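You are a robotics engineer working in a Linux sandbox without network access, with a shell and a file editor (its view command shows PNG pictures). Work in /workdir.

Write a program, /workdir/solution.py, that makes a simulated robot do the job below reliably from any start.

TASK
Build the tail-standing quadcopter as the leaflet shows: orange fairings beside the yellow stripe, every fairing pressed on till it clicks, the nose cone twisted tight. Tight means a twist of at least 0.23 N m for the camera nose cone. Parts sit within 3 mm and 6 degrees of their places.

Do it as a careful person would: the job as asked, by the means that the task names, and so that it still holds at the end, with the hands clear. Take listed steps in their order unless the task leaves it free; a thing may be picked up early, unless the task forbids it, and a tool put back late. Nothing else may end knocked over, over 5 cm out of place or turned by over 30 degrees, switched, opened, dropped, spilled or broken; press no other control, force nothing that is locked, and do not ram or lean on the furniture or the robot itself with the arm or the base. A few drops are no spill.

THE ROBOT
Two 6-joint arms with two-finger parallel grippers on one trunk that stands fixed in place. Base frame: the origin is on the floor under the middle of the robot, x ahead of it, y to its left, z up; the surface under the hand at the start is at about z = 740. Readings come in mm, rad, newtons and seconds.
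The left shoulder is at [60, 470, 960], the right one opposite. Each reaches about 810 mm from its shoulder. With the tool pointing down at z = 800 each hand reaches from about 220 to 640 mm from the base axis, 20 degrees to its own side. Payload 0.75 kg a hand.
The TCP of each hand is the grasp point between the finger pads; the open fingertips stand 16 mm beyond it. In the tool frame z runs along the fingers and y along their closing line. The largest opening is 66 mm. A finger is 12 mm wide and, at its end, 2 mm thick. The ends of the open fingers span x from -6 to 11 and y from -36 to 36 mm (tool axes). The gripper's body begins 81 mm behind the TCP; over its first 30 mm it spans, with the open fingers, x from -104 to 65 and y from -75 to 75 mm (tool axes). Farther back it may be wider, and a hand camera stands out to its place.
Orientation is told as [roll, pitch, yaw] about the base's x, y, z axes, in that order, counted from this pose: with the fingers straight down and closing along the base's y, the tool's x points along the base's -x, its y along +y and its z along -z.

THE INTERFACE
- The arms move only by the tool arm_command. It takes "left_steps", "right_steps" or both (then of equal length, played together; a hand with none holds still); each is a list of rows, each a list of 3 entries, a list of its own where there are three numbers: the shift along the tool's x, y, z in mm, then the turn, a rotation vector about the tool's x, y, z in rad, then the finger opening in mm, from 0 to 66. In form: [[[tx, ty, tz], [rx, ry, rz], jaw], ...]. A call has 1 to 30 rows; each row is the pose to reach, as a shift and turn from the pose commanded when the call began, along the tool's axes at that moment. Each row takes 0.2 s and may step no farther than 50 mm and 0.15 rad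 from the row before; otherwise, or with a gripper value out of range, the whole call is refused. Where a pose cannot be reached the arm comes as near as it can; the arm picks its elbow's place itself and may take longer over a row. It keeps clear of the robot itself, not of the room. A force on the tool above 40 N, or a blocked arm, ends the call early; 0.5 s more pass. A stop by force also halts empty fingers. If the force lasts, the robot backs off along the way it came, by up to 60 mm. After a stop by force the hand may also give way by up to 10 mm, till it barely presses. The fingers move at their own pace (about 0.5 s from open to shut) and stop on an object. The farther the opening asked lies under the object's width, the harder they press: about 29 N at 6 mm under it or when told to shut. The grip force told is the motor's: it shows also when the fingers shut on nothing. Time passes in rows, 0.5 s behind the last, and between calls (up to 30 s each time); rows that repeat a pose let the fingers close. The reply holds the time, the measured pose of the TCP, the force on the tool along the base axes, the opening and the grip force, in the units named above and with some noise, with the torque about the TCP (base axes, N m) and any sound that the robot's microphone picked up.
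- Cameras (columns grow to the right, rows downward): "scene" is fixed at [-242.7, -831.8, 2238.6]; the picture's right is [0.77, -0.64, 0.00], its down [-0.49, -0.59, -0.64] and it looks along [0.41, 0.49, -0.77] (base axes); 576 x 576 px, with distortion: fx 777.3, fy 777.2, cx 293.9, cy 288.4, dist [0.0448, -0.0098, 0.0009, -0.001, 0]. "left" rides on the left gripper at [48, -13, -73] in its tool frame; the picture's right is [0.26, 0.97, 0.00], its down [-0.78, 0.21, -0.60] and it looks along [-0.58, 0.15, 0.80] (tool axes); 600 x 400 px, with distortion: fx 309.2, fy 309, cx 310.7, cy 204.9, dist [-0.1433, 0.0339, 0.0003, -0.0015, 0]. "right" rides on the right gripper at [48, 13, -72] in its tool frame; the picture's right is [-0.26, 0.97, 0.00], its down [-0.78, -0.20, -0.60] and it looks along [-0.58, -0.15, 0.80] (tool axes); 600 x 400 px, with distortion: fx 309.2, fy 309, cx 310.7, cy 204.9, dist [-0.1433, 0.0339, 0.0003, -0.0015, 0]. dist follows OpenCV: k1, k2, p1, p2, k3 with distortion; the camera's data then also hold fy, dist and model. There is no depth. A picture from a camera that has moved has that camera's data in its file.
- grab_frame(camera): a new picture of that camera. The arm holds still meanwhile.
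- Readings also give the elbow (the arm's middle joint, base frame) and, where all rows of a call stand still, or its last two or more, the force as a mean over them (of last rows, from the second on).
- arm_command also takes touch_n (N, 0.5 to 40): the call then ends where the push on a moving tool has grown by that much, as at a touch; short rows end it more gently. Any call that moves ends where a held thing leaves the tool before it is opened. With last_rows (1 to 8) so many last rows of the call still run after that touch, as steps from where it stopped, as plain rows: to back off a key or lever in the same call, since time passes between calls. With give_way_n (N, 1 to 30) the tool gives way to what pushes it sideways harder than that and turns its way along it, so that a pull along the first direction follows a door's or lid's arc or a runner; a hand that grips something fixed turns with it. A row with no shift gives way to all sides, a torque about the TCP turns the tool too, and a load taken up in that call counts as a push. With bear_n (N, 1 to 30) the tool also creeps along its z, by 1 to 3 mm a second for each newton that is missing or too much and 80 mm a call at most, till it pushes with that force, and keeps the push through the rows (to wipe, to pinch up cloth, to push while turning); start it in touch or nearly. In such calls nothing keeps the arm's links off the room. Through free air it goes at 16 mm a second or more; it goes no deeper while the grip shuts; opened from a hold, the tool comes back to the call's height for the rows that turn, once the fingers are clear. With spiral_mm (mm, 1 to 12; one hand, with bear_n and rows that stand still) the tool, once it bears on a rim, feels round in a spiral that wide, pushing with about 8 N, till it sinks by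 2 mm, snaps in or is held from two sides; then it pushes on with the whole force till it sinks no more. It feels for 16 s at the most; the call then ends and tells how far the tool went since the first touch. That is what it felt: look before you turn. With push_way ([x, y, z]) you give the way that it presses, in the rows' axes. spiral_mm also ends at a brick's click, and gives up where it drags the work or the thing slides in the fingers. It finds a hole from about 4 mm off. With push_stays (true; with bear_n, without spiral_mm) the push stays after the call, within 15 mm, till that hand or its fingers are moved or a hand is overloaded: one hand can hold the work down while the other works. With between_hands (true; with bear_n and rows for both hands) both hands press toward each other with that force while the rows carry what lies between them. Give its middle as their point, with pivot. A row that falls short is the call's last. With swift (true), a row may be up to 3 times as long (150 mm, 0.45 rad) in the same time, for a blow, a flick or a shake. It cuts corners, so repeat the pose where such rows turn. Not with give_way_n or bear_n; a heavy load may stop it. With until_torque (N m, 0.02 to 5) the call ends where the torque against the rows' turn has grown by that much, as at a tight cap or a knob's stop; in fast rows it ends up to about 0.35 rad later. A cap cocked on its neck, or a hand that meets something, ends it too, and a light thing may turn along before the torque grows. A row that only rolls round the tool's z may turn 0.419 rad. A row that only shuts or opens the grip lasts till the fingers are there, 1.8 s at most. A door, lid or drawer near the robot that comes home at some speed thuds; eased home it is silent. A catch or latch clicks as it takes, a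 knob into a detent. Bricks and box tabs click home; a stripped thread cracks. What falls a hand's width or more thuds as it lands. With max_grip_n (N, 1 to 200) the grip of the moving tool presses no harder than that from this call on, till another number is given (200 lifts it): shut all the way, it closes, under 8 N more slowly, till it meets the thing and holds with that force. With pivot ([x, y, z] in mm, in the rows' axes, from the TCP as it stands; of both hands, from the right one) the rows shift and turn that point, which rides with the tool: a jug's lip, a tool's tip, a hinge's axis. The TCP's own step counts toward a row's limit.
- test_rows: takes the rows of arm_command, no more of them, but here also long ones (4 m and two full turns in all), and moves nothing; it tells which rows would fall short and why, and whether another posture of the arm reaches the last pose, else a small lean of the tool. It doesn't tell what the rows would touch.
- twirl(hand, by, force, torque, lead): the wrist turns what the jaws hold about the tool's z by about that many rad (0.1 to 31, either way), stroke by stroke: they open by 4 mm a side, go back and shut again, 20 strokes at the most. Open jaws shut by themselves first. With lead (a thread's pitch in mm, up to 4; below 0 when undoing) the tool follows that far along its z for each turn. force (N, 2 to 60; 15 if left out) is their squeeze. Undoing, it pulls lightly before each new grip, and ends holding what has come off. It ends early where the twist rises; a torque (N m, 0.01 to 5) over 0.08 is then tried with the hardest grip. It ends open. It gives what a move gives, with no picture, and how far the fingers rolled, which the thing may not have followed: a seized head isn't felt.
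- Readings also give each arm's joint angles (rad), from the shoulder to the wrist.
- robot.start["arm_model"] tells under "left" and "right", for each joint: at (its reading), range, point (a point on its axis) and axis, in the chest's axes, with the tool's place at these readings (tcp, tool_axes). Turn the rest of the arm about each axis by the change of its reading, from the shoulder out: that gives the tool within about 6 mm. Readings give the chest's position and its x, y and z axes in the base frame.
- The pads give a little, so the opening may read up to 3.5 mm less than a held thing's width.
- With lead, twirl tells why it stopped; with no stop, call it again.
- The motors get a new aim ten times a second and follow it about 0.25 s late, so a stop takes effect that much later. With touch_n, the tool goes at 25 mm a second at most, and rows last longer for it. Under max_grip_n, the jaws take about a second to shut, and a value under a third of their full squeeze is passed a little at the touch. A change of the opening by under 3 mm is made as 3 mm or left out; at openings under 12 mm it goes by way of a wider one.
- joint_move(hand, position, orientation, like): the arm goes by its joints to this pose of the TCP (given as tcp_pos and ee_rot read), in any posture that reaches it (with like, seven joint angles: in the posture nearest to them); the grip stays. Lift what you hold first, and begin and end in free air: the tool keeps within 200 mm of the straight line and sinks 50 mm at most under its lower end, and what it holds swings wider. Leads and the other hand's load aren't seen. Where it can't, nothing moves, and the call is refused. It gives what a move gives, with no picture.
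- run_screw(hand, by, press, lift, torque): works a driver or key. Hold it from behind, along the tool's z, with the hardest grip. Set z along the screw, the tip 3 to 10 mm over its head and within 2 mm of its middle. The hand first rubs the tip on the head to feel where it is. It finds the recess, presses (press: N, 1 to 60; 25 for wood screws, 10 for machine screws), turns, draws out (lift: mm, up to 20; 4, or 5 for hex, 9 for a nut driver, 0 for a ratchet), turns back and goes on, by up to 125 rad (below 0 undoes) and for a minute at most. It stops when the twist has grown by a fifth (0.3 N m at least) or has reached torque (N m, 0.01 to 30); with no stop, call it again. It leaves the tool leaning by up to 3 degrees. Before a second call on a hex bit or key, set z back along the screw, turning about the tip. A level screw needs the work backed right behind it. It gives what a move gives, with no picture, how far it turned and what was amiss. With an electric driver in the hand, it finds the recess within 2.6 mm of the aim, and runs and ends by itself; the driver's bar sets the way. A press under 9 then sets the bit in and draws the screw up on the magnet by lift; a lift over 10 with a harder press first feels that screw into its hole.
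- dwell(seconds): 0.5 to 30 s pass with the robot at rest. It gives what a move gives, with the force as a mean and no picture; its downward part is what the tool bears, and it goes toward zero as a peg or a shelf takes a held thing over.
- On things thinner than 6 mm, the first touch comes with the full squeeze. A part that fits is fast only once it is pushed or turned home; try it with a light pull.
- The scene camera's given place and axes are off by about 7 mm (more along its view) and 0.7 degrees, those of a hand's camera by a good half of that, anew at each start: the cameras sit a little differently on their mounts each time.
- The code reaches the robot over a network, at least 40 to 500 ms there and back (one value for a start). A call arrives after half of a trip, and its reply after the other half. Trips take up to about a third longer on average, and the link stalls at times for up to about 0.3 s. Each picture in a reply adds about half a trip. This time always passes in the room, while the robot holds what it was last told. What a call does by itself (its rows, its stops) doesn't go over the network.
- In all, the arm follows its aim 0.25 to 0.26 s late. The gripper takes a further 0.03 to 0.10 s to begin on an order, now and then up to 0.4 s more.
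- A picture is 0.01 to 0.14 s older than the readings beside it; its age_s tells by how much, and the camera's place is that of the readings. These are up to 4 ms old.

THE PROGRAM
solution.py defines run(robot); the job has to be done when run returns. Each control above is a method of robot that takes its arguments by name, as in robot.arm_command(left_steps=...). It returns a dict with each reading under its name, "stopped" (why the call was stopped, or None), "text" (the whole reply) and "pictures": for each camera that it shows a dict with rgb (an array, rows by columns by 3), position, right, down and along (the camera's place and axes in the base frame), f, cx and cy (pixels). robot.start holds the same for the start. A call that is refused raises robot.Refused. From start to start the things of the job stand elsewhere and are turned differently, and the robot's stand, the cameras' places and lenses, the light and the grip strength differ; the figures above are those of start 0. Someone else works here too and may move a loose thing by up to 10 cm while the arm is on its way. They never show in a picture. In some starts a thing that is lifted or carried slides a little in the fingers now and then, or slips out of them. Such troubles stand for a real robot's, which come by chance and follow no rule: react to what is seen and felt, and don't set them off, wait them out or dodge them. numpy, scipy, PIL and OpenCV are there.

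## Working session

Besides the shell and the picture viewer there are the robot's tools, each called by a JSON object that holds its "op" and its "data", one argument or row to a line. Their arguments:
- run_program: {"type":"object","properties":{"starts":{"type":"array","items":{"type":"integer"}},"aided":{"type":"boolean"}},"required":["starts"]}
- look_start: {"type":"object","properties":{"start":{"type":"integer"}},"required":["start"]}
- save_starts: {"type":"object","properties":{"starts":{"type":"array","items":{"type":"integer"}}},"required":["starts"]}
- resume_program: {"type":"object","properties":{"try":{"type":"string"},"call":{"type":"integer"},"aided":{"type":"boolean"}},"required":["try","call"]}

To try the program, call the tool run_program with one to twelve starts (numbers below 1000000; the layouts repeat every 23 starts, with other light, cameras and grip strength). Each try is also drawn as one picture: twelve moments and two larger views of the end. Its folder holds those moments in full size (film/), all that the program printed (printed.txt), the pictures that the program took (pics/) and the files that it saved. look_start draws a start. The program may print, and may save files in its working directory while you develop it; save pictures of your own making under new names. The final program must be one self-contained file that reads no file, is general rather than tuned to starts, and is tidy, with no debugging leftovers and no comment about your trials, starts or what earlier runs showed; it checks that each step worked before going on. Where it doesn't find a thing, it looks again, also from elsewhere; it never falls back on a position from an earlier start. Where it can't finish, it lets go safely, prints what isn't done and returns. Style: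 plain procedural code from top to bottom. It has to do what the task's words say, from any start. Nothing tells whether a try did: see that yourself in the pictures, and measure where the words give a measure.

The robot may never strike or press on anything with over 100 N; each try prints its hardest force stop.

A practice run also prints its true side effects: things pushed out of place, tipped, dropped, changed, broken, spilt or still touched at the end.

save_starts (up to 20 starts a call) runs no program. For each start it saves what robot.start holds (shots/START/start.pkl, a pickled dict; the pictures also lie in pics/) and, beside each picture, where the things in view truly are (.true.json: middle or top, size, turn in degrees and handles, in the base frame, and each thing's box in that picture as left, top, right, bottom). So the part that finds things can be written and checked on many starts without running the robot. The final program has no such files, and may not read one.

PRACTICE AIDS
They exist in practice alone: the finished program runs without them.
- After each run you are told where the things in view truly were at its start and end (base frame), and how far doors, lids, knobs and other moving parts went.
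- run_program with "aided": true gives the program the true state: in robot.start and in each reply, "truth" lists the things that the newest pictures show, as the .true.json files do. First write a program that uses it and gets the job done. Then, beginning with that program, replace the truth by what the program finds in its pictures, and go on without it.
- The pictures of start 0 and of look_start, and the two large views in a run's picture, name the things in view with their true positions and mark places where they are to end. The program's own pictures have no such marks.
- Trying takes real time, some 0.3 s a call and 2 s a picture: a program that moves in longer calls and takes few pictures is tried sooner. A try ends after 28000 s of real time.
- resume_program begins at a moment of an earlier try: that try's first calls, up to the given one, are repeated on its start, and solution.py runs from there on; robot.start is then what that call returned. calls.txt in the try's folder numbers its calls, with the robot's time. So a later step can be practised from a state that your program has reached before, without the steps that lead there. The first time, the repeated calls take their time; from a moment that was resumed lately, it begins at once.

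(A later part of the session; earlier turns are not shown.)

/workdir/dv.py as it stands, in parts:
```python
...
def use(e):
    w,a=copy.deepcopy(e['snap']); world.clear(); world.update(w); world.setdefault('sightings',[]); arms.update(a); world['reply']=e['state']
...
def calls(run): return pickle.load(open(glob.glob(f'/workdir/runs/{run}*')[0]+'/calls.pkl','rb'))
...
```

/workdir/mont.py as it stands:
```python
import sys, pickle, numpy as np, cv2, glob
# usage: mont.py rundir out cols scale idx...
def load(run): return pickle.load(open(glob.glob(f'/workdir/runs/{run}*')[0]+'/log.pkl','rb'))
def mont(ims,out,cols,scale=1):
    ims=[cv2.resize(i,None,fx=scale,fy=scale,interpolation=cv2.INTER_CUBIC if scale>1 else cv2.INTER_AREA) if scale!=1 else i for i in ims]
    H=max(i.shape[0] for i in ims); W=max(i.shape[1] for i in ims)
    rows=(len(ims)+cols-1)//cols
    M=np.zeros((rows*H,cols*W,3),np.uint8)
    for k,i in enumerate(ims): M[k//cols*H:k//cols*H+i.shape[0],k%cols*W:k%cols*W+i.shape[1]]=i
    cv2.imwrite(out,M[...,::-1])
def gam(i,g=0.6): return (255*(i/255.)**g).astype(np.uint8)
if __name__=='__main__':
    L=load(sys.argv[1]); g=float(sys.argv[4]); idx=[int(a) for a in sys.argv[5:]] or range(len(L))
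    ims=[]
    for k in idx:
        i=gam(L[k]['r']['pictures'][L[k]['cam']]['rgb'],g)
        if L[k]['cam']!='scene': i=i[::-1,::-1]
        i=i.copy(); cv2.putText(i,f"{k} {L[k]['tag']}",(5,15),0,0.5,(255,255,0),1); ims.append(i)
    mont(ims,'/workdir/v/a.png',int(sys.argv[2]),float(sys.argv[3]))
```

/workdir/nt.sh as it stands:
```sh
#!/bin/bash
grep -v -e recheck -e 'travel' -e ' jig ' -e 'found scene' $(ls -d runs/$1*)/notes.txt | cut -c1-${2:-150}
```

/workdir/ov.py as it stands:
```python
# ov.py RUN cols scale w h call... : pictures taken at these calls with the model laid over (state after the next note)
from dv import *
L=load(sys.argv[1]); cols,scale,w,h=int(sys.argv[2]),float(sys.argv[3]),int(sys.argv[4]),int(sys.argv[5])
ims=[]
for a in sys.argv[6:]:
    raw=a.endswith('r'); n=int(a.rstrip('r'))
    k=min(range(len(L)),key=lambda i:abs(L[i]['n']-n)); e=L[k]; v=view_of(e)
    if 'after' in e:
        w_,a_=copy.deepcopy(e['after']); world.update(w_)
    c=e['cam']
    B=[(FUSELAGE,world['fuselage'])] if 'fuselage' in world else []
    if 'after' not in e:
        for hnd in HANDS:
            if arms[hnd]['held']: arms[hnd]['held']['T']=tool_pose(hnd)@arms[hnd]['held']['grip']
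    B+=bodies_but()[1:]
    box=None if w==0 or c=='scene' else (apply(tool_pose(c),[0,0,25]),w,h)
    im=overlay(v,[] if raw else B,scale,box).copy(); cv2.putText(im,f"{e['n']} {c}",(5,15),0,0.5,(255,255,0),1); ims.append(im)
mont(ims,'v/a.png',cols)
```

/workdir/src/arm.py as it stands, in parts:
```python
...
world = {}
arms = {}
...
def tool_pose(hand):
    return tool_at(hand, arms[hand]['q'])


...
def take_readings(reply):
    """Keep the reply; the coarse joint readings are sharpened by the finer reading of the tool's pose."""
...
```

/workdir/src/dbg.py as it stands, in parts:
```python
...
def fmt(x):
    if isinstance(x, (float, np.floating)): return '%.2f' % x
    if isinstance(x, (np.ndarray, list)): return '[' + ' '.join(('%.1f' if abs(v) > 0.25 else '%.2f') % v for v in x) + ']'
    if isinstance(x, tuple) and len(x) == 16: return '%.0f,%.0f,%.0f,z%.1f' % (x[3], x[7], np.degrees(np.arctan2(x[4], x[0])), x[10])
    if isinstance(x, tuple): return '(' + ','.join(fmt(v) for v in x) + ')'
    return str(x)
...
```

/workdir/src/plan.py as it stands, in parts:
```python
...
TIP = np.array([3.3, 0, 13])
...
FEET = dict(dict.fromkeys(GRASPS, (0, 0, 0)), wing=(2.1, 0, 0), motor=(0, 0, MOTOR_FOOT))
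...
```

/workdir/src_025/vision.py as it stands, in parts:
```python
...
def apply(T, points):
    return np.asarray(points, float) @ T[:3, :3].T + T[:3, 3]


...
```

{"op": "run_program", "data": {
  "starts": [46,47,49,50,56,58,60,62,63,64]
}}

```text
start 46: the program ran to its end; ended at 1556 s after 767 calls; force stops 0; side effects: none; picture: runs/026_start46/film.png
truly, at the start (base frame, mm): wing middle [564.0, 131.0, 772.0], turned 19.0 degrees; wing motor middle [451.0, -175.0, 771.0], turned -38.0 degrees; wing middle [473.0, 229.0, 772.0], turned -7.0 degrees; wing motor middle [418.0, -218.0, 771.0], turned -38.0 degrees; wing middle [404.0, 320.0, 772.0], turned -17.0 degrees; wing motor middle [385.0, -260.0, 771.0], turned -38.0 degrees; wing middle [532.0, 406.0, 772.0], turned -8.0 degrees; blue battery middle [682.0, -196.0, 777.0], turned -67.0 degrees; white fairing middle [612.0, -233.0, 761.0], turned 1.0 degrees; white fairing middle [625.0, -387.0, 761.0], turned -30.0 degrees; orange fairing middle [551.0, -174.0, 761.0], turned 14.0 degrees; orange fairing middle [546.0, -271.0, 761.0], turned 6.0 degrees; camera nose cone middle [686.0, -299.0, 778.0], turned -77.0 degrees; striped fuselage middle [525.0, 0.0, 812.0], turned -90.0 degrees; motor stand middle [402.0, -239.0, 759.0], turned -128.0 degrees
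truly, at the end (base frame, mm): wing middle [480.0, -44.0, 838.0], turned -135.0 degrees; wing motor middle [461.0, -63.0, 811.0], turned 32.0 degrees; wing middle [569.0, -45.0, 838.0], turned -46.0 degrees; wing middle [569.0, 44.0, 838.0], turned 44.0 degrees; wing middle [481.0, 45.0, 838.0], turned 135.0 degrees; white fairing middle [588.0, -64.0, 839.0], turned 13.0 degrees; white fairing middle [589.0, 63.0, 839.0], turned 76.0 degrees; orange fairing middle [461.0, -63.0, 839.0], turned 64.0 degrees; orange fairing middle [461.0, 64.0, 839.0], turned 53.0 degrees; camera nose cone middle [525.0, 0.0, 909.0], turned -92.0 degrees
undone []
real 1767 {'joint_move': 2, 'arm_command': 1492, 'grab_frame': 174, 'dwell': 19}

start 47: the program ran to its end; ended at 1901 s after 1027 calls; force stops 0; side effects: none; picture: runs/026_start47/film.png
truly, at the start (base frame, mm): wing middle [577.0, 123.0, 772.0], turned -33.0 degrees; wing motor middle [320.0, -119.0, 771.0], turned 38.0 degrees; wing middle [485.0, 238.0, 772.0], turned 11.0 degrees; wing motor middle [353.0, -161.0, 771.0], turned 38.0 degrees; wing middle [579.0, 304.0, 772.0], turned -6.0 degrees; wing motor middle [386.0, -204.0, 771.0], turned 38.0 degrees; wing middle [567.0, 390.0, 772.0], turned 41.0 degrees; wing motor middle [419.0, -246.0, 771.0], turned 38.0 degrees; blue battery middle [641.0, -166.0, 777.0], turned -46.0 degrees; white fairing middle [512.0, -232.0, 761.0], turned 28.0 degrees; white fairing middle [647.0, -254.0, 761.0], turned 18.0 degrees; orange fairing middle [511.0, -145.0, 761.0], turned -5.0 degrees; orange fairing middle [514.0, -320.0, 761.0], turned -28.0 degrees; camera nose cone middle [744.0, -196.0, 778.0], turned -64.0 degrees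; motor stand middle [370.0, -182.0, 759.0], turned -52.0 degrees; striped fuselage middle [525.0, 0.0, 812.0], turned -90.0 degrees
truly, at the end (base frame, mm): wing middle [480.0, -44.0, 838.0], turned -136.0 degrees; wing motor middle [589.0, -63.0, 811.0], turned 174.0 degrees; wing middle [570.0, -44.0, 838.0], turned -43.0 degrees; wing motor middle [589.0, 63.0, 811.0], turned 42.0 degrees; wing middle [481.0, 44.0, 838.0], turned 135.0 degrees; wing middle [569.0, 44.0, 838.0], turned 45.0 degrees; wing motor middle [435.0, -145.0, 753.0], turned 104.0 degrees; blue battery middle [525.0, 0.0, 858.0], turned -45.0 degrees; white fairing middle [589.0, 63.0, 839.0], turned -143.0 degrees; white fairing middle [590.0, -63.0, 839.0], turned 132.0 degrees; orange fairing middle [461.0, 63.0, 839.0], turned -103.0 degrees; orange fairing middle [460.0, -63.0, 839.0], turned 3.0 degrees; camera nose cone middle [744.0, -196.0, 778.0], turned -64.0 degrees; striped fuselage middle [525.0, 0.0, 811.0], turned -90.0 degrees; motor stand middle [371.0, -181.0, 759.0], turned -53.0 degrees; leaflet middle [805.0, 126.0, 873.0], turned -74.0 degrees
late 1
real 2252 {'joint_move': 1, 'arm_command': 1890, 'grab_frame': 196, 'dwell': 27}

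start 49: the program ran to its end; ended at 1901 s after 1048 calls; force stops 0; side effects: ts pod0 is still touched; picture: runs/026_start49/film.png
truly, at the start (base frame, mm): wing middle [493.0, 62.0, 772.0], turned 19.0 degrees; wing motor middle [502.0, -246.0, 771.0], turned -3.0 degrees; wing middle [552.0, 133.0, 772.0], turned 7.0 degrees; wing motor middle [499.0, -300.0, 771.0], turned -3.0 degrees; wing middle [543.0, 201.0, 772.0], turned 6.0 degrees; wing motor middle [496.0, -354.0, 771.0], turned -3.0 degrees; wing middle [536.0, 310.0, 772.0], turned 7.0 degrees; wing motor middle [494.0, -408.0, 771.0], turned -3.0 degrees; blue battery middle [670.0, -306.0, 777.0], turned -26.0 degrees; white fairing middle [642.0, -232.0, 761.0], turned 27.0 degrees; white fairing middle [604.0, -479.0, 761.0], turned -29.0 degrees; orange fairing middle [594.0, -291.0, 761.0], turned 6.0 degrees; orange fairing middle [637.0, -405.0, 761.0], turned -1.0 degrees; camera nose cone middle [742.0, -315.0, 778.0], turned -84.0 degrees; motor stand middle [498.0, -327.0, 759.0], turned -93.0 degrees; striped fuselage middle [525.0, -100.0, 812.0], turned -90.0 degrees
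truly, at the end (base frame, mm): wing middle [570.0, -56.0, 838.0], turned 44.0 degrees; wing motor middle [590.0, -36.0, 811.0], turned 179.0 degrees; wing middle [569.0, -145.0, 838.0], turned -46.0 degrees; wing motor middle [587.0, -164.0, 811.0], turned 26.0 degrees; wing middle [481.0, -56.0, 838.0], turned 135.0 degrees; wing motor middle [462.0, -37.0, 811.0], turned -21.0 degrees; wing middle [481.0, -144.0, 838.0], turned -136.0 degrees; wing motor middle [462.0, -162.0, 811.0], turned -131.0 degrees; blue battery middle [670.0, -306.0, 777.0], turned -26.0 degrees; white fairing middle [291.0, -177.0, 776.0], turned -7.0 degrees; white fairing middle [604.0, -479.0, 761.0], turned -29.0 degrees; orange fairing middle [594.0, -291.0, 761.0], turned 6.0 degrees; orange fairing middle [637.0, -405.0, 761.0], turned -1.0 degrees; camera nose cone middle [742.0, -315.0, 778.0], turned -84.0 degrees; striped fuselage middle [525.0, -100.0, 812.0], turned -90.0 degrees; motor stand middle [496.0, -327.0, 759.0], turned -93.0 degrees
late 6
real 2031 {'joint_move': 1, 'arm_command': 1590, 'grab_frame': 238, 'dwell': 28}

start 50: the program ran to its end; ended at 1302 s after 665 calls; force stops 0; side effects: none; picture: runs/026_start50/film.png
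truly, at the start (base frame, mm): wing middle [468.0, 154.0, 772.0], turned -32.0 degrees; wing motor middle [382.0, -145.0, 771.0], turned 11.0 degrees; wing middle [546.0, 243.0, 772.0], turned 7.0 degrees; wing motor middle [393.0, -198.0, 771.0], turned 11.0 degrees; wing middle [514.0, 309.0, 772.0], turned -4.0 degrees; wing motor middle [403.0, -251.0, 771.0], turned 11.0 degrees; wing middle [519.0, 402.0, 772.0], turned 7.0 degrees; wing motor middle [414.0, -304.0, 771.0], turned 11.0 degrees; blue battery middle [633.0, -116.0, 777.0], turned -31.0 degrees; white fairing middle [624.0, -238.0, 761.0], turned -10.0 degrees; white fairing middle [692.0, -352.0, 761.0], turned 18.0 degrees; orange fairing middle [541.0, -186.0, 761.0], turned -6.0 degrees; orange fairing middle [568.0, -260.0, 761.0], turned 4.0 degrees; camera nose cone middle [722.0, -230.0, 778.0], turned -85.0 degrees; motor stand middle [398.0, -225.0, 759.0], turned -79.0 degrees; striped fuselage middle [525.0, 0.0, 812.0], turned -90.0 degrees
truly, at the end (base frame, mm): wing middle [569.0, 44.0, 838.0], turned 45.0 degrees; wing motor middle [589.0, 64.0, 811.0], turned 21.0 degrees; wing middle [570.0, -44.0, 838.0], turned -44.0 degrees; wing motor middle [589.0, -63.0, 811.0], turned 104.0 degrees; wing middle [481.0, 45.0, 838.0], turned 134.0 degrees; wing motor middle [462.0, 64.0, 811.0], turned 49.0 degrees; wing middle [481.0, -44.0, 838.0], turned -135.0 degrees; blue battery middle [525.0, 0.0, 858.0], turned -46.0 degrees; white fairing middle [588.0, 64.0, 839.0], turned 105.0 degrees; white fairing middle [589.0, -63.0, 839.0], turned 142.0 degrees; orange fairing middle [461.0, -64.0, 839.0], turned -55.0 degrees; orange fairing middle [462.0, 64.0, 839.0], turned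 -101.0 degrees; camera nose cone middle [525.0, 0.0, 909.0], turned -90.0 degrees
undone []
real 1616 {'joint_move': 2, 'arm_command': 1369, 'grab_frame': 150, 'dwell': 16}

start 56: the program ran to its end; ended at 1826 s after 926 calls; force stops 0; side effects: none; picture: runs/026_start56/film.png
truly, at the start (base frame, mm): wing middle [599.0, 149.0, 772.0], turned 15.0 degrees; wing motor middle [427.0, -219.0, 771.0], turned -18.0 degrees; wing middle [429.0, 264.0, 772.0], turned -26.0 degrees; wing motor middle [410.0, -271.0, 771.0], turned -18.0 degrees; wing middle [612.0, 235.0, 772.0], turned 34.0 degrees; wing motor middle [394.0, -322.0, 771.0], turned -18.0 degrees; wing middle [541.0, 383.0, 772.0], turned -10.0 degrees; wing motor middle [377.0, -374.0, 771.0], turned -18.0 degrees; blue battery middle [704.0, -122.0, 777.0], turned -55.0 degrees; white fairing middle [512.0, -146.0, 761.0], turned 29.0 degrees; white fairing middle [512.0, -258.0, 761.0], turned -14.0 degrees; orange fairing middle [576.0, -147.0, 761.0], turned -14.0 degrees; orange fairing middle [585.0, -248.0, 761.0], turned 22.0 degrees; camera nose cone middle [713.0, -216.0, 778.0], turned -93.0 degrees; striped fuselage middle [525.0, 0.0, 812.0], turned -90.0 degrees; motor stand middle [402.0, -296.0, 759.0], turned -108.0 degrees
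truly, at the end (base frame, mm): wing middle [569.0, -44.0, 838.0], turned -44.0 degrees; wing middle [481.0, 44.0, 838.0], turned 135.0 degrees; wing middle [481.0, -44.0, 838.0], turned -135.0 degrees; wing middle [569.0, 44.0, 838.0], turned 45.0 degrees; white fairing middle [589.0, 64.0, 839.0], turned 135.0 degrees; white fairing middle [589.0, -63.0, 839.0], turned -25.0 degrees; orange fairing middle [461.0, -63.0, 839.0], turned -23.0 degrees; orange fairing middle [461.0, 63.0, 839.0], turned 67.0 degrees; camera nose cone middle [525.0, 0.0, 909.0], turned -91.0 degrees
undone []
real 2038 {'joint_move': 1, 'arm_command': 1743, 'grab_frame': 181, 'dwell': 20}

start 58: the program ran to its end; ended at 1369 s after 664 calls; force stops 0; side effects: none; picture: runs/026_start58/film.png
truly, at the start (base frame, mm): wing middle [486.0, 124.0, 772.0], turned 22.0 degrees; wing motor middle [375.0, -211.0, 771.0], turned 33.0 degrees; wing middle [549.0, 213.0, 772.0], turned -8.0 degrees; wing motor middle [404.0, -256.0, 771.0], turned 33.0 degrees; wing middle [532.0, 271.0, 772.0], turned -2.0 degrees; wing motor middle [434.0, -301.0, 771.0], turned 33.0 degrees; wing middle [491.0, 363.0, 772.0], turned -19.0 degrees; wing motor middle [464.0, -346.0, 771.0], turned 33.0 degrees; blue battery middle [644.0, -168.0, 777.0], turned -37.0 degrees; white fairing middle [572.0, -237.0, 761.0], turned 32.0 degrees; white fairing middle [702.0, -325.0, 761.0], turned 29.0 degrees; orange fairing middle [559.0, -118.0, 761.0], turned -15.0 degrees; orange fairing middle [568.0, -331.0, 761.0], turned -25.0 degrees; camera nose cone middle [745.0, -180.0, 778.0], turned -102.0 degrees; striped fuselage middle [525.0, 0.0, 812.0], turned -90.0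 degrees; motor stand middle [419.0, -278.0, 759.0], turned -57.0 degrees
truly, at the end (base frame, mm): wing middle [482.0, 45.0, 838.0], turned 134.0 degrees; wing motor middle [590.0, 63.0, 811.0], turned 3.0 degrees; wing middle [481.0, -44.0, 838.0], turned -135.0 degrees; wing motor middle [462.0, 65.0, 811.0], turned 103.0 degrees; wing middle [570.0, -43.0, 838.0], turned -44.0 degrees; wing motor middle [589.0, -63.0, 811.0], turned 165.0 degrees; wing middle [570.0, 44.0, 838.0], turned 44.0 degrees; blue battery middle [525.0, 0.0, 858.0], turned -45.0 degrees; white fairing middle [590.0, 63.0, 839.0], turned 56.0 degrees; white fairing middle [590.0, -62.0, 839.0], turned 59.0 degrees; orange fairing middle [463.0, 65.0, 839.0], turned -110.0 degrees; orange fairing middle [462.0, -63.0, 839.0], turned 15.0 degrees; camera nose cone middle [745.0, -180.0, 778.0], turned -102.0 degrees; motor stand middle [419.0, -278.0, 759.0], turned -57.0 degrees
undone ['cone in nose 0']
real 1527 {'joint_move': 1, 'arm_command': 1209, 'grab_frame': 166, 'dwell': 27}

start 60: the program ran to its end; ended at 1467 s after 728 calls; force stops 0; side effects: none; picture: runs/026_start60/film.png
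truly, at the start (base frame, mm): wing middle [561.0, 143.0, 772.0], turned -37.0 degrees; wing motor middle [350.0, -181.0, 771.0], turned 16.0 degrees; wing middle [533.0, 235.0, 772.0], turned 3.0 degrees; wing motor middle [364.0, -233.0, 771.0], turned 16.0 degrees; wing middle [586.0, 304.0, 772.0], turned 1.0 degrees; wing motor middle [379.0, -285.0, 771.0], turned 16.0 degrees; wing middle [464.0, 321.0, 772.0], turned 32.0 degrees; wing motor middle [393.0, -337.0, 771.0], turned 16.0 degrees; blue battery middle [697.0, -188.0, 777.0], turned -61.0 degrees; white fairing middle [590.0, -225.0, 761.0], turned 7.0 degrees; white fairing middle [485.0, -330.0, 761.0], turned -18.0 degrees; orange fairing middle [525.0, -182.0, 761.0], turned 4.0 degrees; orange fairing middle [571.0, -326.0, 761.0], turned -30.0 degrees; camera nose cone middle [664.0, -285.0, 778.0], turned -120.0 degrees; motor stand middle [371.0, -259.0, 759.0], turned -74.0 degrees; striped fuselage middle [525.0, 0.0, 812.0], turned -90.0 degrees
truly, at the end (base frame, mm): wing middle [481.0, 44.0, 838.0], turned 135.0 degrees; wing motor middle [589.0, 63.0, 811.0], turned 17.0 degrees; wing middle [570.0, 44.0, 838.0], turned 45.0 degrees; wing middle [481.0, -44.0, 838.0], turned -135.0 degrees; wing middle [569.0, -45.0, 838.0], turned -45.0 degrees; white fairing middle [589.0, 63.0, 839.0], turned 152.0 degrees; white fairing middle [589.0, -64.0, 839.0], turned 145.0 degrees; orange fairing middle [462.0, -64.0, 839.0], turned 93.0 degrees; orange fairing middle [462.0, 64.0, 839.0], turned 47.0 degrees; camera nose cone middle [525.0, 0.0, 909.0], turned -90.0 degrees
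undone []
real 1722 {'joint_move': 1, 'arm_command': 1449, 'grab_frame': 166, 'dwell': 19}

start 62: the program ran to its end; ended at 1245 s after 661 calls; force stops 0; side effects: none; picture: runs/026_start62/film.png
truly, at the start (base frame, mm): wing middle [420.0, 103.0, 772.0], turned -12.0 degrees; wing motor middle [428.0, -108.0, 771.0], turned 17.0 degrees; wing middle [552.0, 138.0, 772.0], turned -2.0 degrees; wing motor middle [443.0, -160.0, 771.0], turned 17.0 degrees; wing middle [503.0, 277.0, 772.0], turned -18.0 degrees; wing motor middle [459.0, -212.0, 771.0], turned 17.0 degrees; wing middle [498.0, 412.0, 772.0], turned -24.0 degrees; wing motor middle [475.0, -263.0, 771.0], turned 17.0 degrees; blue battery middle [638.0, -130.0, 777.0], turned -70.0 degrees; white fairing middle [650.0, -237.0, 761.0], turned 8.0 degrees; white fairing middle [579.0, -232.0, 761.0], turned -38.0 degrees; orange fairing middle [577.0, -146.0, 761.0], turned -3.0 degrees; orange fairing middle [587.0, -302.0, 761.0], turned 1.0 degrees; camera nose cone middle [753.0, -171.0, 778.0], turned -65.0 degrees; motor stand middle [451.0, -186.0, 759.0], turned -73.0 degrees; striped fuselage middle [525.0, 0.0, 812.0], turned -90.0 degrees
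truly, at the end (base frame, mm): wing middle [480.0, 45.0, 838.0], turned 135.0 degrees; wing middle [481.0, -44.0, 838.0], turned -134.0 degrees; wing middle [570.0, 44.0, 838.0], turned 44.0 degrees; white fairing middle [589.0, -63.0, 839.0], turned 22.0 degrees; white fairing middle [589.0, 63.0, 839.0], turned 136.0 degrees; orange fairing middle [461.0, 64.0, 839.0], turned -86.0 degrees; orange fairing middle [462.0, -64.0, 839.0], turned 32.0 degrees; camera nose cone middle [525.0, 0.0, 909.0], turned -90.0 degrees
undone []
real 1581 {'joint_move': 1, 'arm_command': 1328, 'grab_frame': 153, 'dwell': 18}

start 63: the program ran to its end; ended at 1416 s after 774 calls; force stops 2, the hardest at 60 N; side effects: none; picture: runs/026_start63/film.png
truly, at the start (base frame, mm): wing middle [490.0, 37.0, 772.0], turned 20.0 degrees; wing motor middle [385.0, -225.0, 771.0], turned 15.0 degrees; wing middle [528.0, 130.0, 772.0], turned -6.0 degrees; wing motor middle [399.0, -277.0, 771.0], turned 15.0 degrees; wing middle [420.0, 188.0, 772.0], turned -33.0 degrees; wing motor middle [413.0, -329.0, 771.0], turned 15.0 degrees; wing middle [472.0, 291.0, 772.0], turned -5.0 degrees; wing motor middle [427.0, -381.0, 771.0], turned 15.0 degrees; blue battery middle [666.0, -274.0, 777.0], turned -57.0 degrees; white fairing middle [660.0, -210.0, 761.0], turned -25.0 degrees; white fairing middle [635.0, -376.0, 761.0], turned 29.0 degrees; orange fairing middle [600.0, -277.0, 761.0], turned -23.0 degrees; orange fairing middle [529.0, -429.0, 761.0], turned 18.0 degrees; camera nose cone middle [756.0, -320.0, 778.0], turned -62.0 degrees; motor stand middle [406.0, -303.0, 759.0], turned -75.0 degrees; striped fuselage middle [525.0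, -100.0, 812.0], turned -90.0 degrees
truly, at the end (base frame, mm): wing middle [569.0, -56.0, 838.0], turned 44.0 degrees; wing motor middle [461.0, -163.0, 811.0], turned 14.0 degrees; wing middle [481.0, -55.0, 838.0], turned 135.0 degrees; wing motor middle [589.0, -37.0, 811.0], turned -159.0 degrees; wing middle [481.0, -144.0, 838.0], turned -135.0 degrees; wing motor middle [588.0, -164.0, 811.0], turned 45.0 degrees; wing middle [569.0, -144.0, 838.0], turned -45.0 degrees; wing motor middle [462.0, -36.0, 811.0], turned -81.0 degrees; blue battery middle [525.0, -100.0, 858.0], turned -45.0 degrees; white fairing middle [589.0, -37.0, 839.0], turned 137.0 degrees; white fairing middle [588.0, -164.0, 839.0], turned 80.0 degrees; orange fairing middle [462.0, -36.0, 839.0], turned -91.0 degrees; orange fairing middle [461.0, -163.0, 839.0], turned -48.0 degrees; camera nose cone middle [525.0, -100.0, 909.0], turned -91.0 degrees; motor stand middle [405.0, -304.0, 759.0], turned -75.0 degrees
undone []
real 1666 {'joint_move': 4, 'arm_command': 1362, 'grab_frame': 174, 'dwell': 20}

start 64: the program ran to its end; ended at 1679 s after 706 calls; force stops 0; side effects: none; picture: runs/026_start64/film.png
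truly, at the start (base frame, mm): wing middle [569.0, 132.0, 772.0], turned -36.0 degrees; wing motor middle [421.0, -115.0, 771.0], turned 25.0 degrees; wing middle [457.0, 219.0, 772.0], turned -16.0 degrees; wing motor middle [445.0, -163.0, 771.0], turned 25.0 degrees; wing middle [569.0, 292.0, 772.0], turned 17.0 degrees; wing motor middle [468.0, -212.0, 771.0], turned 25.0 degrees; wing middle [474.0, 384.0, 772.0], turned -2.0 degrees; wing motor middle [491.0, -261.0, 771.0], turned 25.0 degrees; blue battery middle [651.0, -208.0, 777.0], turned -18.0 degrees; white fairing middle [570.0, -242.0, 761.0], turned 14.0 degrees; white fairing middle [682.0, -346.0, 761.0], turned -31.0 degrees; orange fairing middle [617.0, -142.0, 761.0], turned -4.0 degrees; orange fairing middle [605.0, -318.0, 761.0], turned 22.0 degrees; camera nose cone middle [763.0, -230.0, 778.0], turned -97.0 degrees; striped fuselage middle [525.0, 0.0, 812.0], turned -90.0 degrees; motor stand middle [456.0, -188.0, 759.0], turned -65.0 degrees
truly, at the end (base frame, mm): wing middle [481.0, 44.0, 838.0], turned 135.0 degrees; wing middle [569.0, 44.0, 838.0], turned 45.0 degrees; wing middle [569.0, -45.0, 838.0], turned -45.0 degrees; wing middle [480.0, -43.0, 838.0], turned -136.0 degrees; white fairing middle [589.0, 64.0, 839.0], turned 63.0 degrees; white fairing middle [588.0, -64.0, 839.0], turned 12.0 degrees; orange fairing middle [461.0, -62.0, 839.0], turned 18.0 degrees; orange fairing middle [461.0, 63.0, 839.0], turned -53.0 degrees; camera nose cone middle [525.0, 0.0, 909.0], turned -91.0 degrees
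undone []
real 1908 {'joint_move': 2, 'arm_command': 1592, 'grab_frame': 196, 'dwell': 27}
```

```bash
cd /workdir; cat p1all.txt | cut -c1-260; ./nt.sh 026_start47 | grep -E "MOVE|LOST|CP|!!|found|set aside|not |replan|held up|fitted" | head -120
```

```text
0 20s 
1 18s 
2 18s o2 r40:6.2
3 20s w3 l61:3.4|m0 r12:4.1 l56:1.6|w0 r12:6.6 l56:4.1
4 27s 
5 28s 
6 28s [battery: battery r51:3.9 295,120,30,z1.0]
7 25s 
8 27s c0 r40:3.1 r33:0.2
9 28s 
10 20s m0 r12:4.0 l51:1.5
11 21s 
12 25s [cone: battery r24:0.3 295,0,30,z1.0]|w0 r51:3.3|c0 r56:5.5 r33:0.2
13 20s m0 r12:4.0 l51:1.5
14 17s 
15 23s [white: battery r24:0.3 295,0,30,z1.0]|[orange: white r33:0.4 570,-480,0,z1.0]|STUCK orange|o2 FAIL
16 19s c0 r62:8.3
17 17s [white: white r24:2.6 295,-60,0,z1.0]|w3 l10:5.4 l61:2.8|m0 r12:4.1 l56:1.6|w0 l56:4.4
18 16s c0 r56:3.2
19 15s m0 l51:3.3
20 17s m0 r12:4.0 l51:1.5
21 19s b0 r51:7.0
22 21s m0 r12:4.0 l51:1.5|b0 r56:4.2 r33:0.2|c0 r62:3.3
47 found left wing [538.7 146.5 739.3] [0.00 -0.00 1.0] 1.52 0.77
56 CP 14 open 130.50
56 MOVE wing left (table,350,120,30,z1.0) 3.12 0.00 [534.5 359.2 739.5]
77 CP 14 open 171.40
77 MOVE wing right (slot,0) 0.31 38.00 [351.0 119.2 739.6]
104 fitted (slot,0) True True [0.23 -0.3 -0.6 -0.00 0.00 0.00]
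105 CP 13 open 228.80
105 MOVE wing left (slot,3) 0.66 38.00 [440.7 229.7 740.3]
135 fitted (slot,3) True True [0.3 0.3 -0.4 0.00 0.00 0.00]
136 CP 12 open 287.70
136 MOVE wing left (table,570,300,90,z1.0) 2.71 0.00 [532.6 307.6 739.9]
158 CP 12 open 330.40
158 MOVE wing left (slot,1) 0.11 20.00 [569.1 300.6 739.2]
191 fitted (slot,1) True True [0.7 -0.3 0.6 -0.00 0.00 -0.00]
192 CP 11 open 392.60
192 MOVE wing left (table,295,120,-90,z1.0) 2.61 10.00 [538.4 147.4 740.2]
209 CP 11 open 418.50
209 MOVE wing right (slot,2) 0.08 20.00 [294.7 121.1 739.2]
245 fitted (slot,2) True True [0.4 0.8 1.8 0.00 0.00 0.00]
246 CP 10 open 488.60
246 MOVE motor left (ring,0) 0.82 51.00 [349.8 -158.2 777.7]
272 fitted (ring,0) True True [-1.5 -0.25 -0.3 -0.00 -0.00 -1.4]
273 CP 9 open 541.10
273 MOVE motor right (ring,3) 1.37 46.00 [416.4 -245.0 777.6]
278 found right battery [653.8 -166.1 741.9] [0.00 -0.00 1.0] 1.01 0.69
305 fitted (ring,3) False True [0.00 0.00 0.00 0.00 0.00 2.1]
306 CP 9 open 604.60
306 MOVE motor right (ring,3) 1.37 40.00 [383.4 -202.3 777.6]
339 not placeable
340 set aside (table,570,-178,51,z0.9) 2.16
342 found right battery [661.7 -99.0 754.6] [-0.4 -0.9 0.00] 0.96 0.64
349 CP 8 open 689.30
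349 MOVE battery right (table,570,-420,60,z1.0) 0.58 50.00 [663.1 -108.4 754.8]
351 found right motor [562.9 -158.0 753.3] [-0.3 1.0 0.14] 0.94 0.69
366 found right battery [572.6 -407.9 751.2] [-0.5 -0.9 -0.00] 1.05 0.67
367 CP 8 open 722.80
367 MOVE motor right (table,295,-475,-90,z0.1) 4.13 90.00 [562.5 -158.0 753.4]
385 CP 8 open 758.50
385 MOVE motor right (stand,1) 1.20 50.00 [291.9 -474.9 753.5]
411 fitted (stand,1) True True [1.9 -0.5 0.9 -0.00 0.00 -3.0]
412 CP 8 open 806.10
412 MOVE battery right (table,295,120,30,z1.0) 0.61 50.00 [571.0 -412.3 751.2]
432 CP 8 open 846.00
432 MOVE motor right (ring,3) 1.02 51.00 [457.8 63.3 818.9]
434 not sighted motor
436 CP 8 open 856.40
436 MOVE motor right (ring,3) 1.39 40.00 [351.2 -159.2 777.6]
438 replan motor [-0.3 0.4 0.3 -0.00 -0.00 3.0] 1.22
440 CP 8 open 863.90
440 MOVE motor right (ring,3) 1.47 40.00 [318.0 -117.3 777.6]
494 not placeable
495 LOST motor [596.5 -87.1 866.6]
500 found right motor [579.5 -121.6 754.1] [0.5 -0.9 0.14] 1.29 0.62
501 CP 8 open 980.00
501 MOVE motor right (stand,0) 1.48 56.00 [579.5 -121.6 754.1]
510 set aside (ring,3) 0.71
523 not placeable
524 set aside (table,571,-178,-135,z0.9) 1.44
532 found right motor [579.6 -155.8 753.7] [0.4 0.9 0.14] 1.02 0.60
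533 CP 8 open 1041.50
533 MOVE motor right (table,298,-425,120,z0.1) 4.12 90.00 [579.6 -155.8 753.7]
551 CP 8 open 1077.50
551 MOVE motor right (stand,0) 1.28 50.00 [300.1 -423.2 753.2]
577 fitted (stand,0) True True [-0.13 1.3 0.4 0.00 0.00 -0.00]
578 CP 8 open 1125.40
578 MOVE motor right (ring,3) 1.48 40.00 [317.9 -116.1 778.0]
700 set aside (ring,2) 0.67
717 fitted (ring,2) True True [2.4 -1.6 0.4 -0.00 -0.00 -0.3]
718 CP 7 open 1370.20
718 MOVE motor right (ring,3) 1.48 46.00 [460.6 -63.9 817.7]
810 fitted (ring,3) True True [-0.6 -0.13 -0.01 -0.00 -0.00 -1.8]
811 CP 7 open 1523.50
811 MOVE motor right (ring,2) 0.53 12.00 [350.9 -158.8 777.9]
838 fitted (ring,2) True True [-2.2 2.0 0.13 0.00 0.00 2.7]
839 CP 6 open 1566.40
839 MOVE white right (table,295,0,0,z1.0) 4.22 12.00 [510.5 -232.4 739.2]
856 CP 6 open 1598.60
856 MOVE white left (cap,0) 1.76 40.00 [296.5 -0.13 739.7]
895 !!  heard: snap
899 fitted (cap,0) True True [0.21 -0.9 0.6 0.00 0.00 1.7]
900 CP 5 open 1682.50
900 MOVE white right (cap,3) 0.97 46.00 [647.3 -255.7 739.1]
924 !!  heard: snap
928 fitted (cap,3) True True [0.8 0.4 0.4 0.00 0.00 -1.7]
929 CP 4 open 1735.50
929 MOVE orange right (cap,1) 0.85 46.00 [509.8 -144.7 739.5]
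957 !!  heard: snap
961 fitted (cap,1) True True [2.5 0.8 -1.8 -0.00 0.00 2.2]
962 CP 3 open 1792.80
962 MOVE orange right (cap,2) 0.03 12.00 [510.8 -320.7 739.4]
981 !!  heard: snap
985 fitted (cap,2) True True [0.21 1.1 -0.20 -0.00 -0.00 0.13]
986 CP 2 open 1830.50
986 MOVE battery right (bay,0) 0.23 33.00 [297.2 123.2 736.8]
1017 fitted (bay,0) True True [-0.5 0.3 -0.08 0.00 -0.00 -1.6]
1018 CP 1 open 1886.50
1018 MOVE cone right (nose,0) 1.27 46.00 [743.0 -196.2 739.5]
1025 CP 1 open 1897.60
1025 MOVE cone right (nose,0) 2.16 51.00 [742.2 -196.5 739.5]
```

```bash
cd /workdir && ./nt.sh 026_start47 170 | awk '$1>=273 && $1<=440'
```

```text
273 CP 9 open 541.10
273 MOVE motor right (ring,3) 1.37 46.00 [416.4 -245.0 777.6]
276 seated motor (stand,3) [0.12 -0.5 0.3 0.00] 0.70 1.00 0.34
278 found right battery [653.8 -166.1 741.9] [0.00 -0.00 1.0] 1.01 0.69
278 seated motor (stand,3) [0.5 -0.7 -0.02 0.00] 0.57 1.00 0.34
280 hover 1 [-0.8 -0.09 0.14]
281 gripped motor right 12.20 32.50
285 held motor [-0.3 -0.4 0.3 -0.01 -0.00 -0.00] 0.61 103.24
285 seated wing (slot,3) [-0.05 1.5 -0.5 0.00] 0.67 0.95 0.76
291 hover 5 [0.03 0.5 -0.9]
293 held motor [0.15 0.06 -0.08 -0.00 -0.00 0.00] 0.57 77.38
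293 seated wing (slot,3) [0.24 1.5 0.13 -0.00] 0.56 1.00 0.49
293 probe (ring,3) 0 [-0.5 -0.02 15.8] [-2.0 -0.10 2.4]
293 ring off 0.84
296 release (ring,3) [-0.21 0.6 -0.08]
299 seated motor (ring,3) [1.1 -1.2 -0.06 2.1] 0.24 0.89 0.35
301 seated motor (ring,3) [0.9 -0.5 0.15 2.1] 0.20 0.99 0.34
303 seated motor (ring,3) [-1.3 1.1 -0.8 2.1] 0.16 1.00 0.32
305 seated motor (ring,3) [-0.6 1.1 -0.4 2.1] 0.28 0.93 0.35
305 fitted (ring,3) False True [0.00 0.00 0.00 0.00 0.00 2.1]
306 CP 9 open 604.60
306 MOVE motor right (ring,3) 1.37 40.00 [383.4 -202.3 777.6]
308 seated motor (stand,1) [0.4 2.2 -0.13 0.00] 0.15 0.62 0.24
308 seated motor (stand,3) [1.5 -0.5 0.6 -0.00] 0.15 0.99 0.34
308 seated motor (stand,2) [0.12 -0.00 -0.10 0.00] 0.50 1.00 0.34
310 seated motor (stand,2) [-0.6 0.7 0.09 0.00] 0.53 1.00 0.34
312 hover 1 [1.0 -0.3 -0.24]
313 gripped motor right 12.20 32.80
317 held motor [-0.16 -0.4 -0.3 -0.01 -0.00 0.00] 0.61 104.45
317 seated wing (slot,3) [0.11 2.1 -0.3 0.03] 0.51 0.85 0.76
326 hover 8 [2.0 -4.9 0.14]
327 held motor [-6.5 -5.2 3.5 -0.3 0.4 0.00] 0.70 120.78
327 seated wing (slot,3) [-0.3 1.9 -0.9 0.05] 0.29 0.76 0.61
327 probe (ring,3) 0 [17.0 -17.8 31.2] [-8.0 -9.1 5.7]
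337 hover 8 [6.6 -6.3 1.0]
338 held motor [-4.6 -3.8 0.6 -0.23 0.3 0.00] 0.58 94.16
338 seated wing (slot,3) [-0.4 1.5 0.6 0.03] 0.37 0.67 0.64
338 probe (ring,3) 0 [17.8 -11.6 27.6] [-5.4 -7.7 6.9]
339 not placeable
340 set aside (table,570,-178,51,z0.9) 2.16
342 held motor [0.4 0.6 0.3 -0.01 -0.01 -0.00] 0.57 93.10
342 found right battery [661.7 -99.0 754.6] [-0.4 -0.9 0.00] 0.96 0.64
342 seated motor (ring,1) [-2.4 -0.5 0.7 -0.00] 0.64 1.00 0.23
348 seated motor (ring,3) [0.4 0.12 0.4 -0.00] 0.31 1.00 0.53
349 CP 8 open 689.30
349 MOVE battery right (table,570,-420,60,z1.0) 0.58 50.00 [663.1 -108.4 754.8]
351 found right motor [562.9 -158.0 753.3] [-0.3 1.0 0.14] 0.94 0.69
355 hover 1 [0.10 1.1 -0.8]
356 gripped battery right 24.10 33.10
360 held battery [-0.4 -0.3 1.9 0.01 0.04 -0.01] 0.21 25.45
366 found right battery [572.6 -407.9 751.2] [-0.5 -0.9 -0.00] 1.05 0.67
367 CP 8 open 722.80
367 MOVE motor right (table,295,-475,-90,z0.1) 4.13 90.00 [562.5 -158.0 753.4]
374 hover 2 [-0.6 -0.5 0.3]
375 gripped motor right 21.50 33.00
378 held motor [-0.7 -0.3 -0.8 0.00 -0.02 -0.00] 0.44 69.97
385 CP 8 open 758.50
385 MOVE motor right (stand,1) 1.20 50.00 [291.9 -474.9 753.5]
393 hover 2 [0.13 -0.5 0.13]
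394 gripped motor right 12.50 33.20
398 held motor [-0.3 0.3 -0.3 0.02 -0.02 0.00] 0.61 106.53
403 hover 4 [0.5 -0.4 -0.4]
405 held motor [-0.19 -0.13 -0.10 -0.01 -0.01 0.00] 0.63 87.54
405 probe (stand,1) 0 [1.1 0.4 15.7] [-3.3 -7.3 2.9]
408 release (stand,1) [2.5 -0.10 0.7]
411 seated motor (stand,1) [1.9 -0.5 0.9 -3.0] 0.65 1.00 0.34
411 fitted (stand,1) True True [1.9 -0.5 0.9 -0.00 0.00 -3.0]
412 CP 8 open 806.10
412 MOVE battery right (table,295,120,30,z1.0) 0.61 50.00 [571.0 -412.3 751.2]
420 hover 3 [-0.24 -0.4 0.4]
421 gripped battery right 26.70 32.60
425 held battery [-0.5 -0.3 -3.2 -0.01 -0.02 0.01] 0.94 97.00
432 CP 8 open 846.00
432 MOVE motor right (ring,3) 1.02 51.00 [457.8 63.3 818.9]
434 seated motor (ring,1) [-2.5 -1.5 1.2 -0.00] 0.15 1.00 0.35
434 not sighted motor
436 CP 8 open 856.40
436 MOVE motor right (ring,3) 1.39 40.00 [351.2 -159.2 777.6]
438 seated motor (stand,1) [-0.04 1.3 0.3 -0.00] 0.54 1.00 0.34
438 replan motor [-0.3 0.4 0.3 -0.00 -0.00 3.0] 1.22
440 CP 8 open 863.90
440 MOVE motor right (ring,3) 1.47 40.00 [318.0 -117.3 777.6]
```

View /workdir/runs/026_start47/film.png

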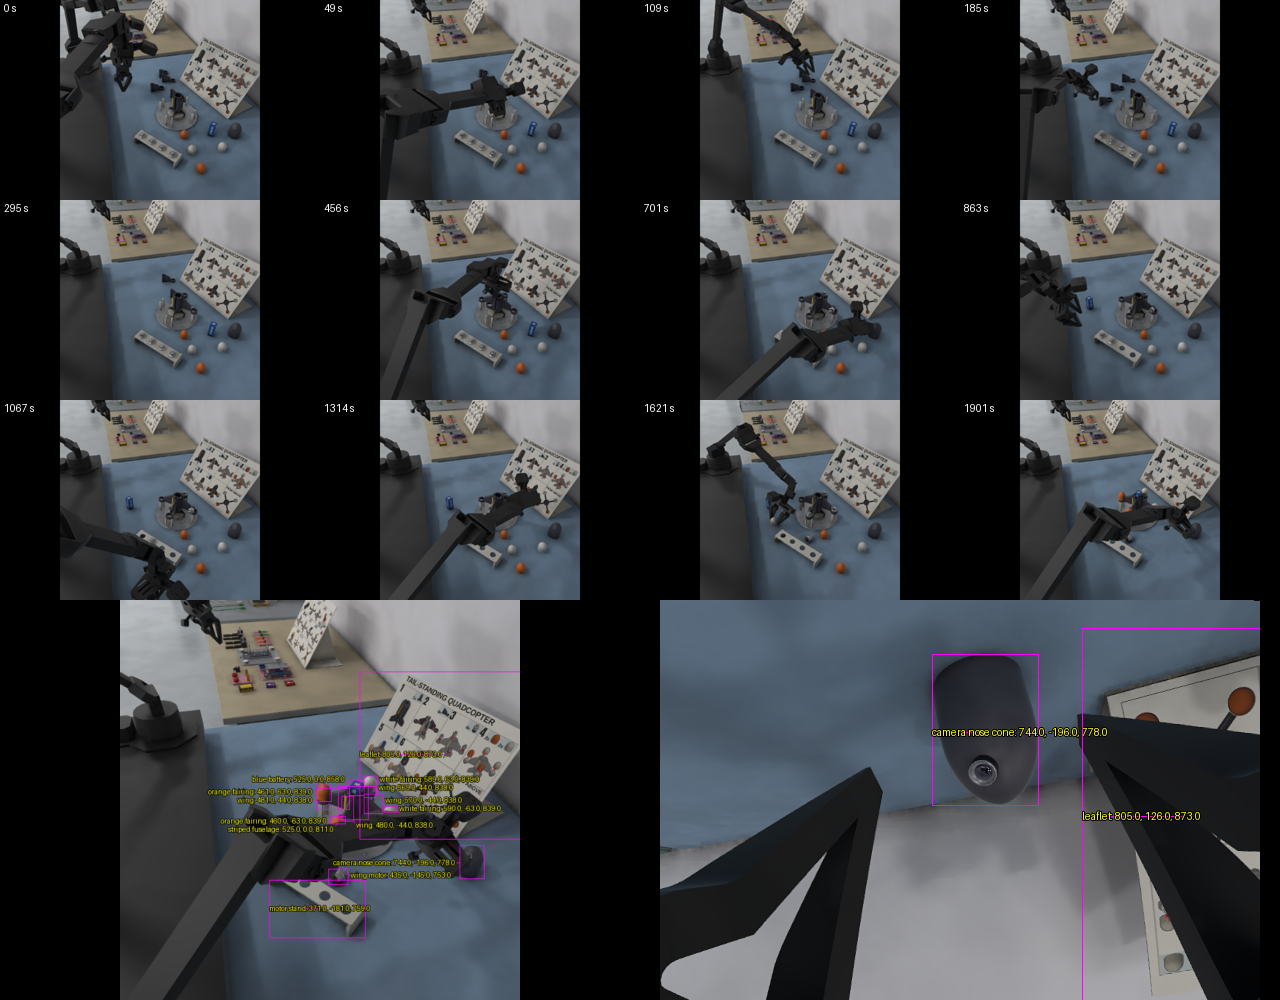

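```bash
cd /workdir && python3 ov.py 026_start47 3 1.4 300 260 293 299r 301r 303r 305r 317r 327r 342r 348r
```

```text
(no output)
```

View /workdir/v/a.png

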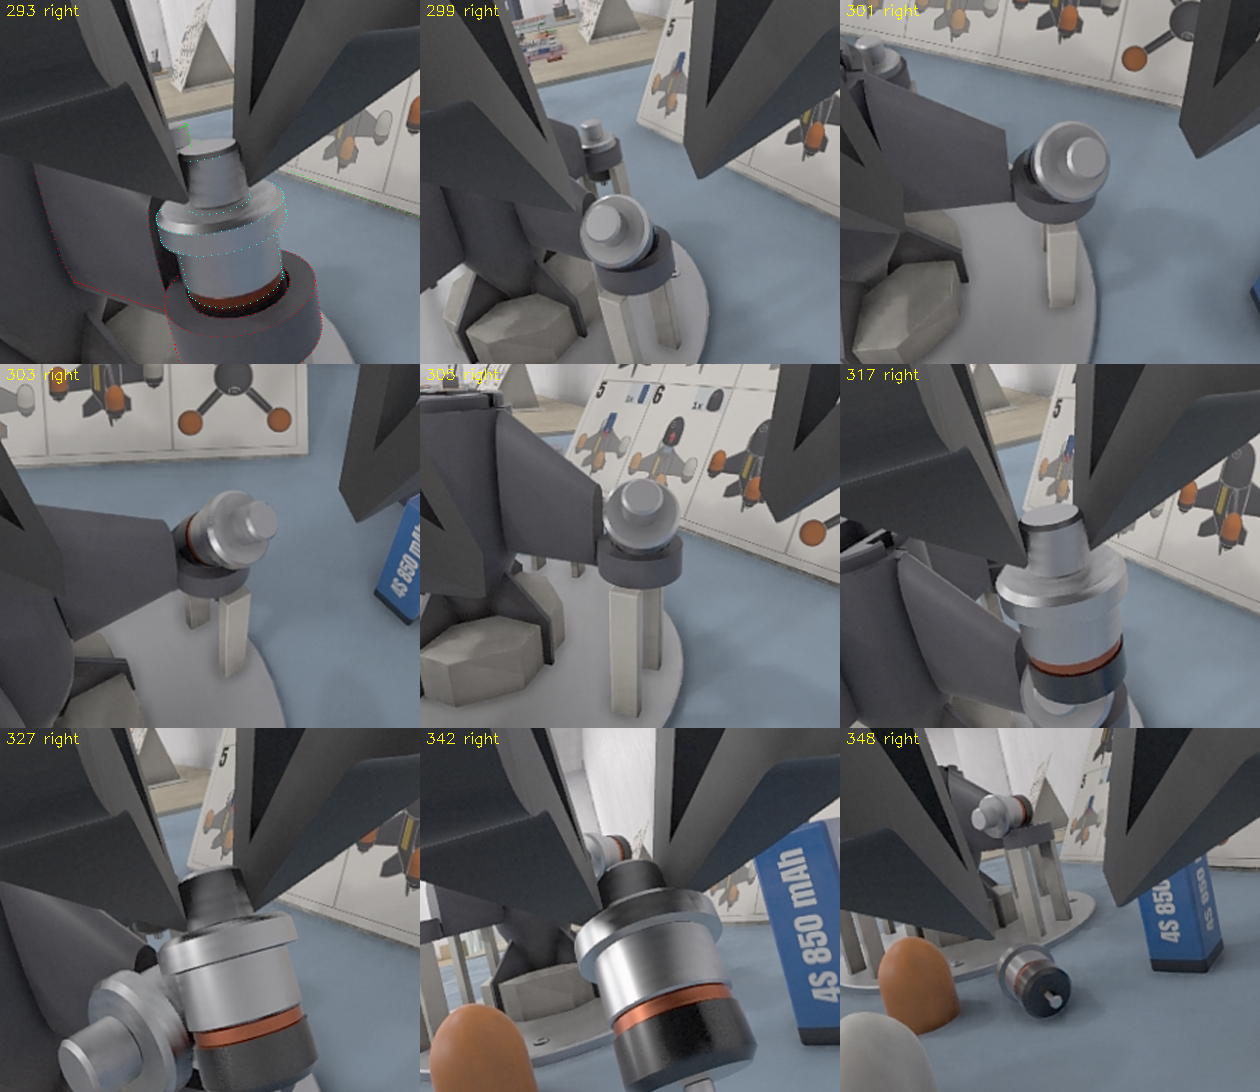

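```bash
cd /workdir && cat > jl.py <<'EOF'
# jl.py RUN hand a b : readings of calls a..b (tool pose with the calibration of the nearest picture)
from dv import *
run,hand,a,b=sys.argv[1],sys.argv[2],int(sys.argv[3]),int(sys.argv[4])
L=load(run); e=min(L,key=lambda e:abs(e['n']-a)); use(e)
if 'after' in e: w_,a_=copy.deepcopy(e['after']); world.update(w_); arms.update(a_)
held=arms[hand]['held']
for c in calls(run):
    if a<=c['n']<=b and 'left_tcp_pos' in c['r']:
        r=c['r']; take_readings(r); T=tool_pose(hand)
        p=apply(T@held['grip'],FEET[held['kind']]) if held else apply(T,TIP)
        print(c['n'],c['name'][:3],'%.1f'%r['clock'],fmt(p),'F',fmt(r[hand+'_wrist_force']),'M',fmt(r[hand+'_moment']),'w',r[hand+'_gripper_width'],r[hand+'_grasp_force'],'q',fmt(arms[hand]['q']),(r['stopped'] or '')[:40])
EOF
python3 jl.py 026_start47 right 291 299; python3 ov.py 026_start47 2 2.5 250 200 285 293 293r 299
```

```text
291 arm 582.7 [587.1 -62.2 818.1] F [-1.5 -1.0 2.6] M [-0.13 0.07 0.02] w 12.2 33.2 q [0.5 1.1 0.7 0.8 1.1 -1.4] 
292 arm 584.2 [586.9 -62.6 811.1] F [-2.0 -0.10 2.4] M [-0.15 0.11 0.05] w 12.2 33.0 q [0.5 1.1 0.7 0.8 1.1 -1.4] 
294 arm 586.5 [587.1 -62.7 802.9] F [2.4 1.3 2.3] M [-0.15 0.05 0.04] w 12.2 32.4 q [0.5 1.1 0.7 0.8 1.1 -1.4] 
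295 arm 588.2 [586.5 -62.8 795.2] F [-7.5 -3.9 4.3] M [-0.11 0.09 0.04] w 12.2 32.8 q [0.5 1.1 0.7 0.8 1.1 -1.5] 
296 arm 589.4 [587.0 -62.3 795.2] F [-5.6 -3.0 4.8] M [-0.11 0.09 0.02] w 12.2 33.0 q [0.5 1.1 0.7 0.8 1.1 -1.5] 
297 arm 591.0 [587.6 -62.8 791.4] F [-2.3 -0.9 4.3] M [0.11 0.12 0.03] w 26.7 30.4 q [0.5 1.1 0.7 0.8 1.1 -1.5] 
298 arm 593.1 [586.6 -139.7 853.1] F [13.1 5.5 -3.2] M [0.09 -0.10 0.01] w 27.3 0.0 q [0.4 0.9 0.8 0.6 1.2 -1.4] 
```

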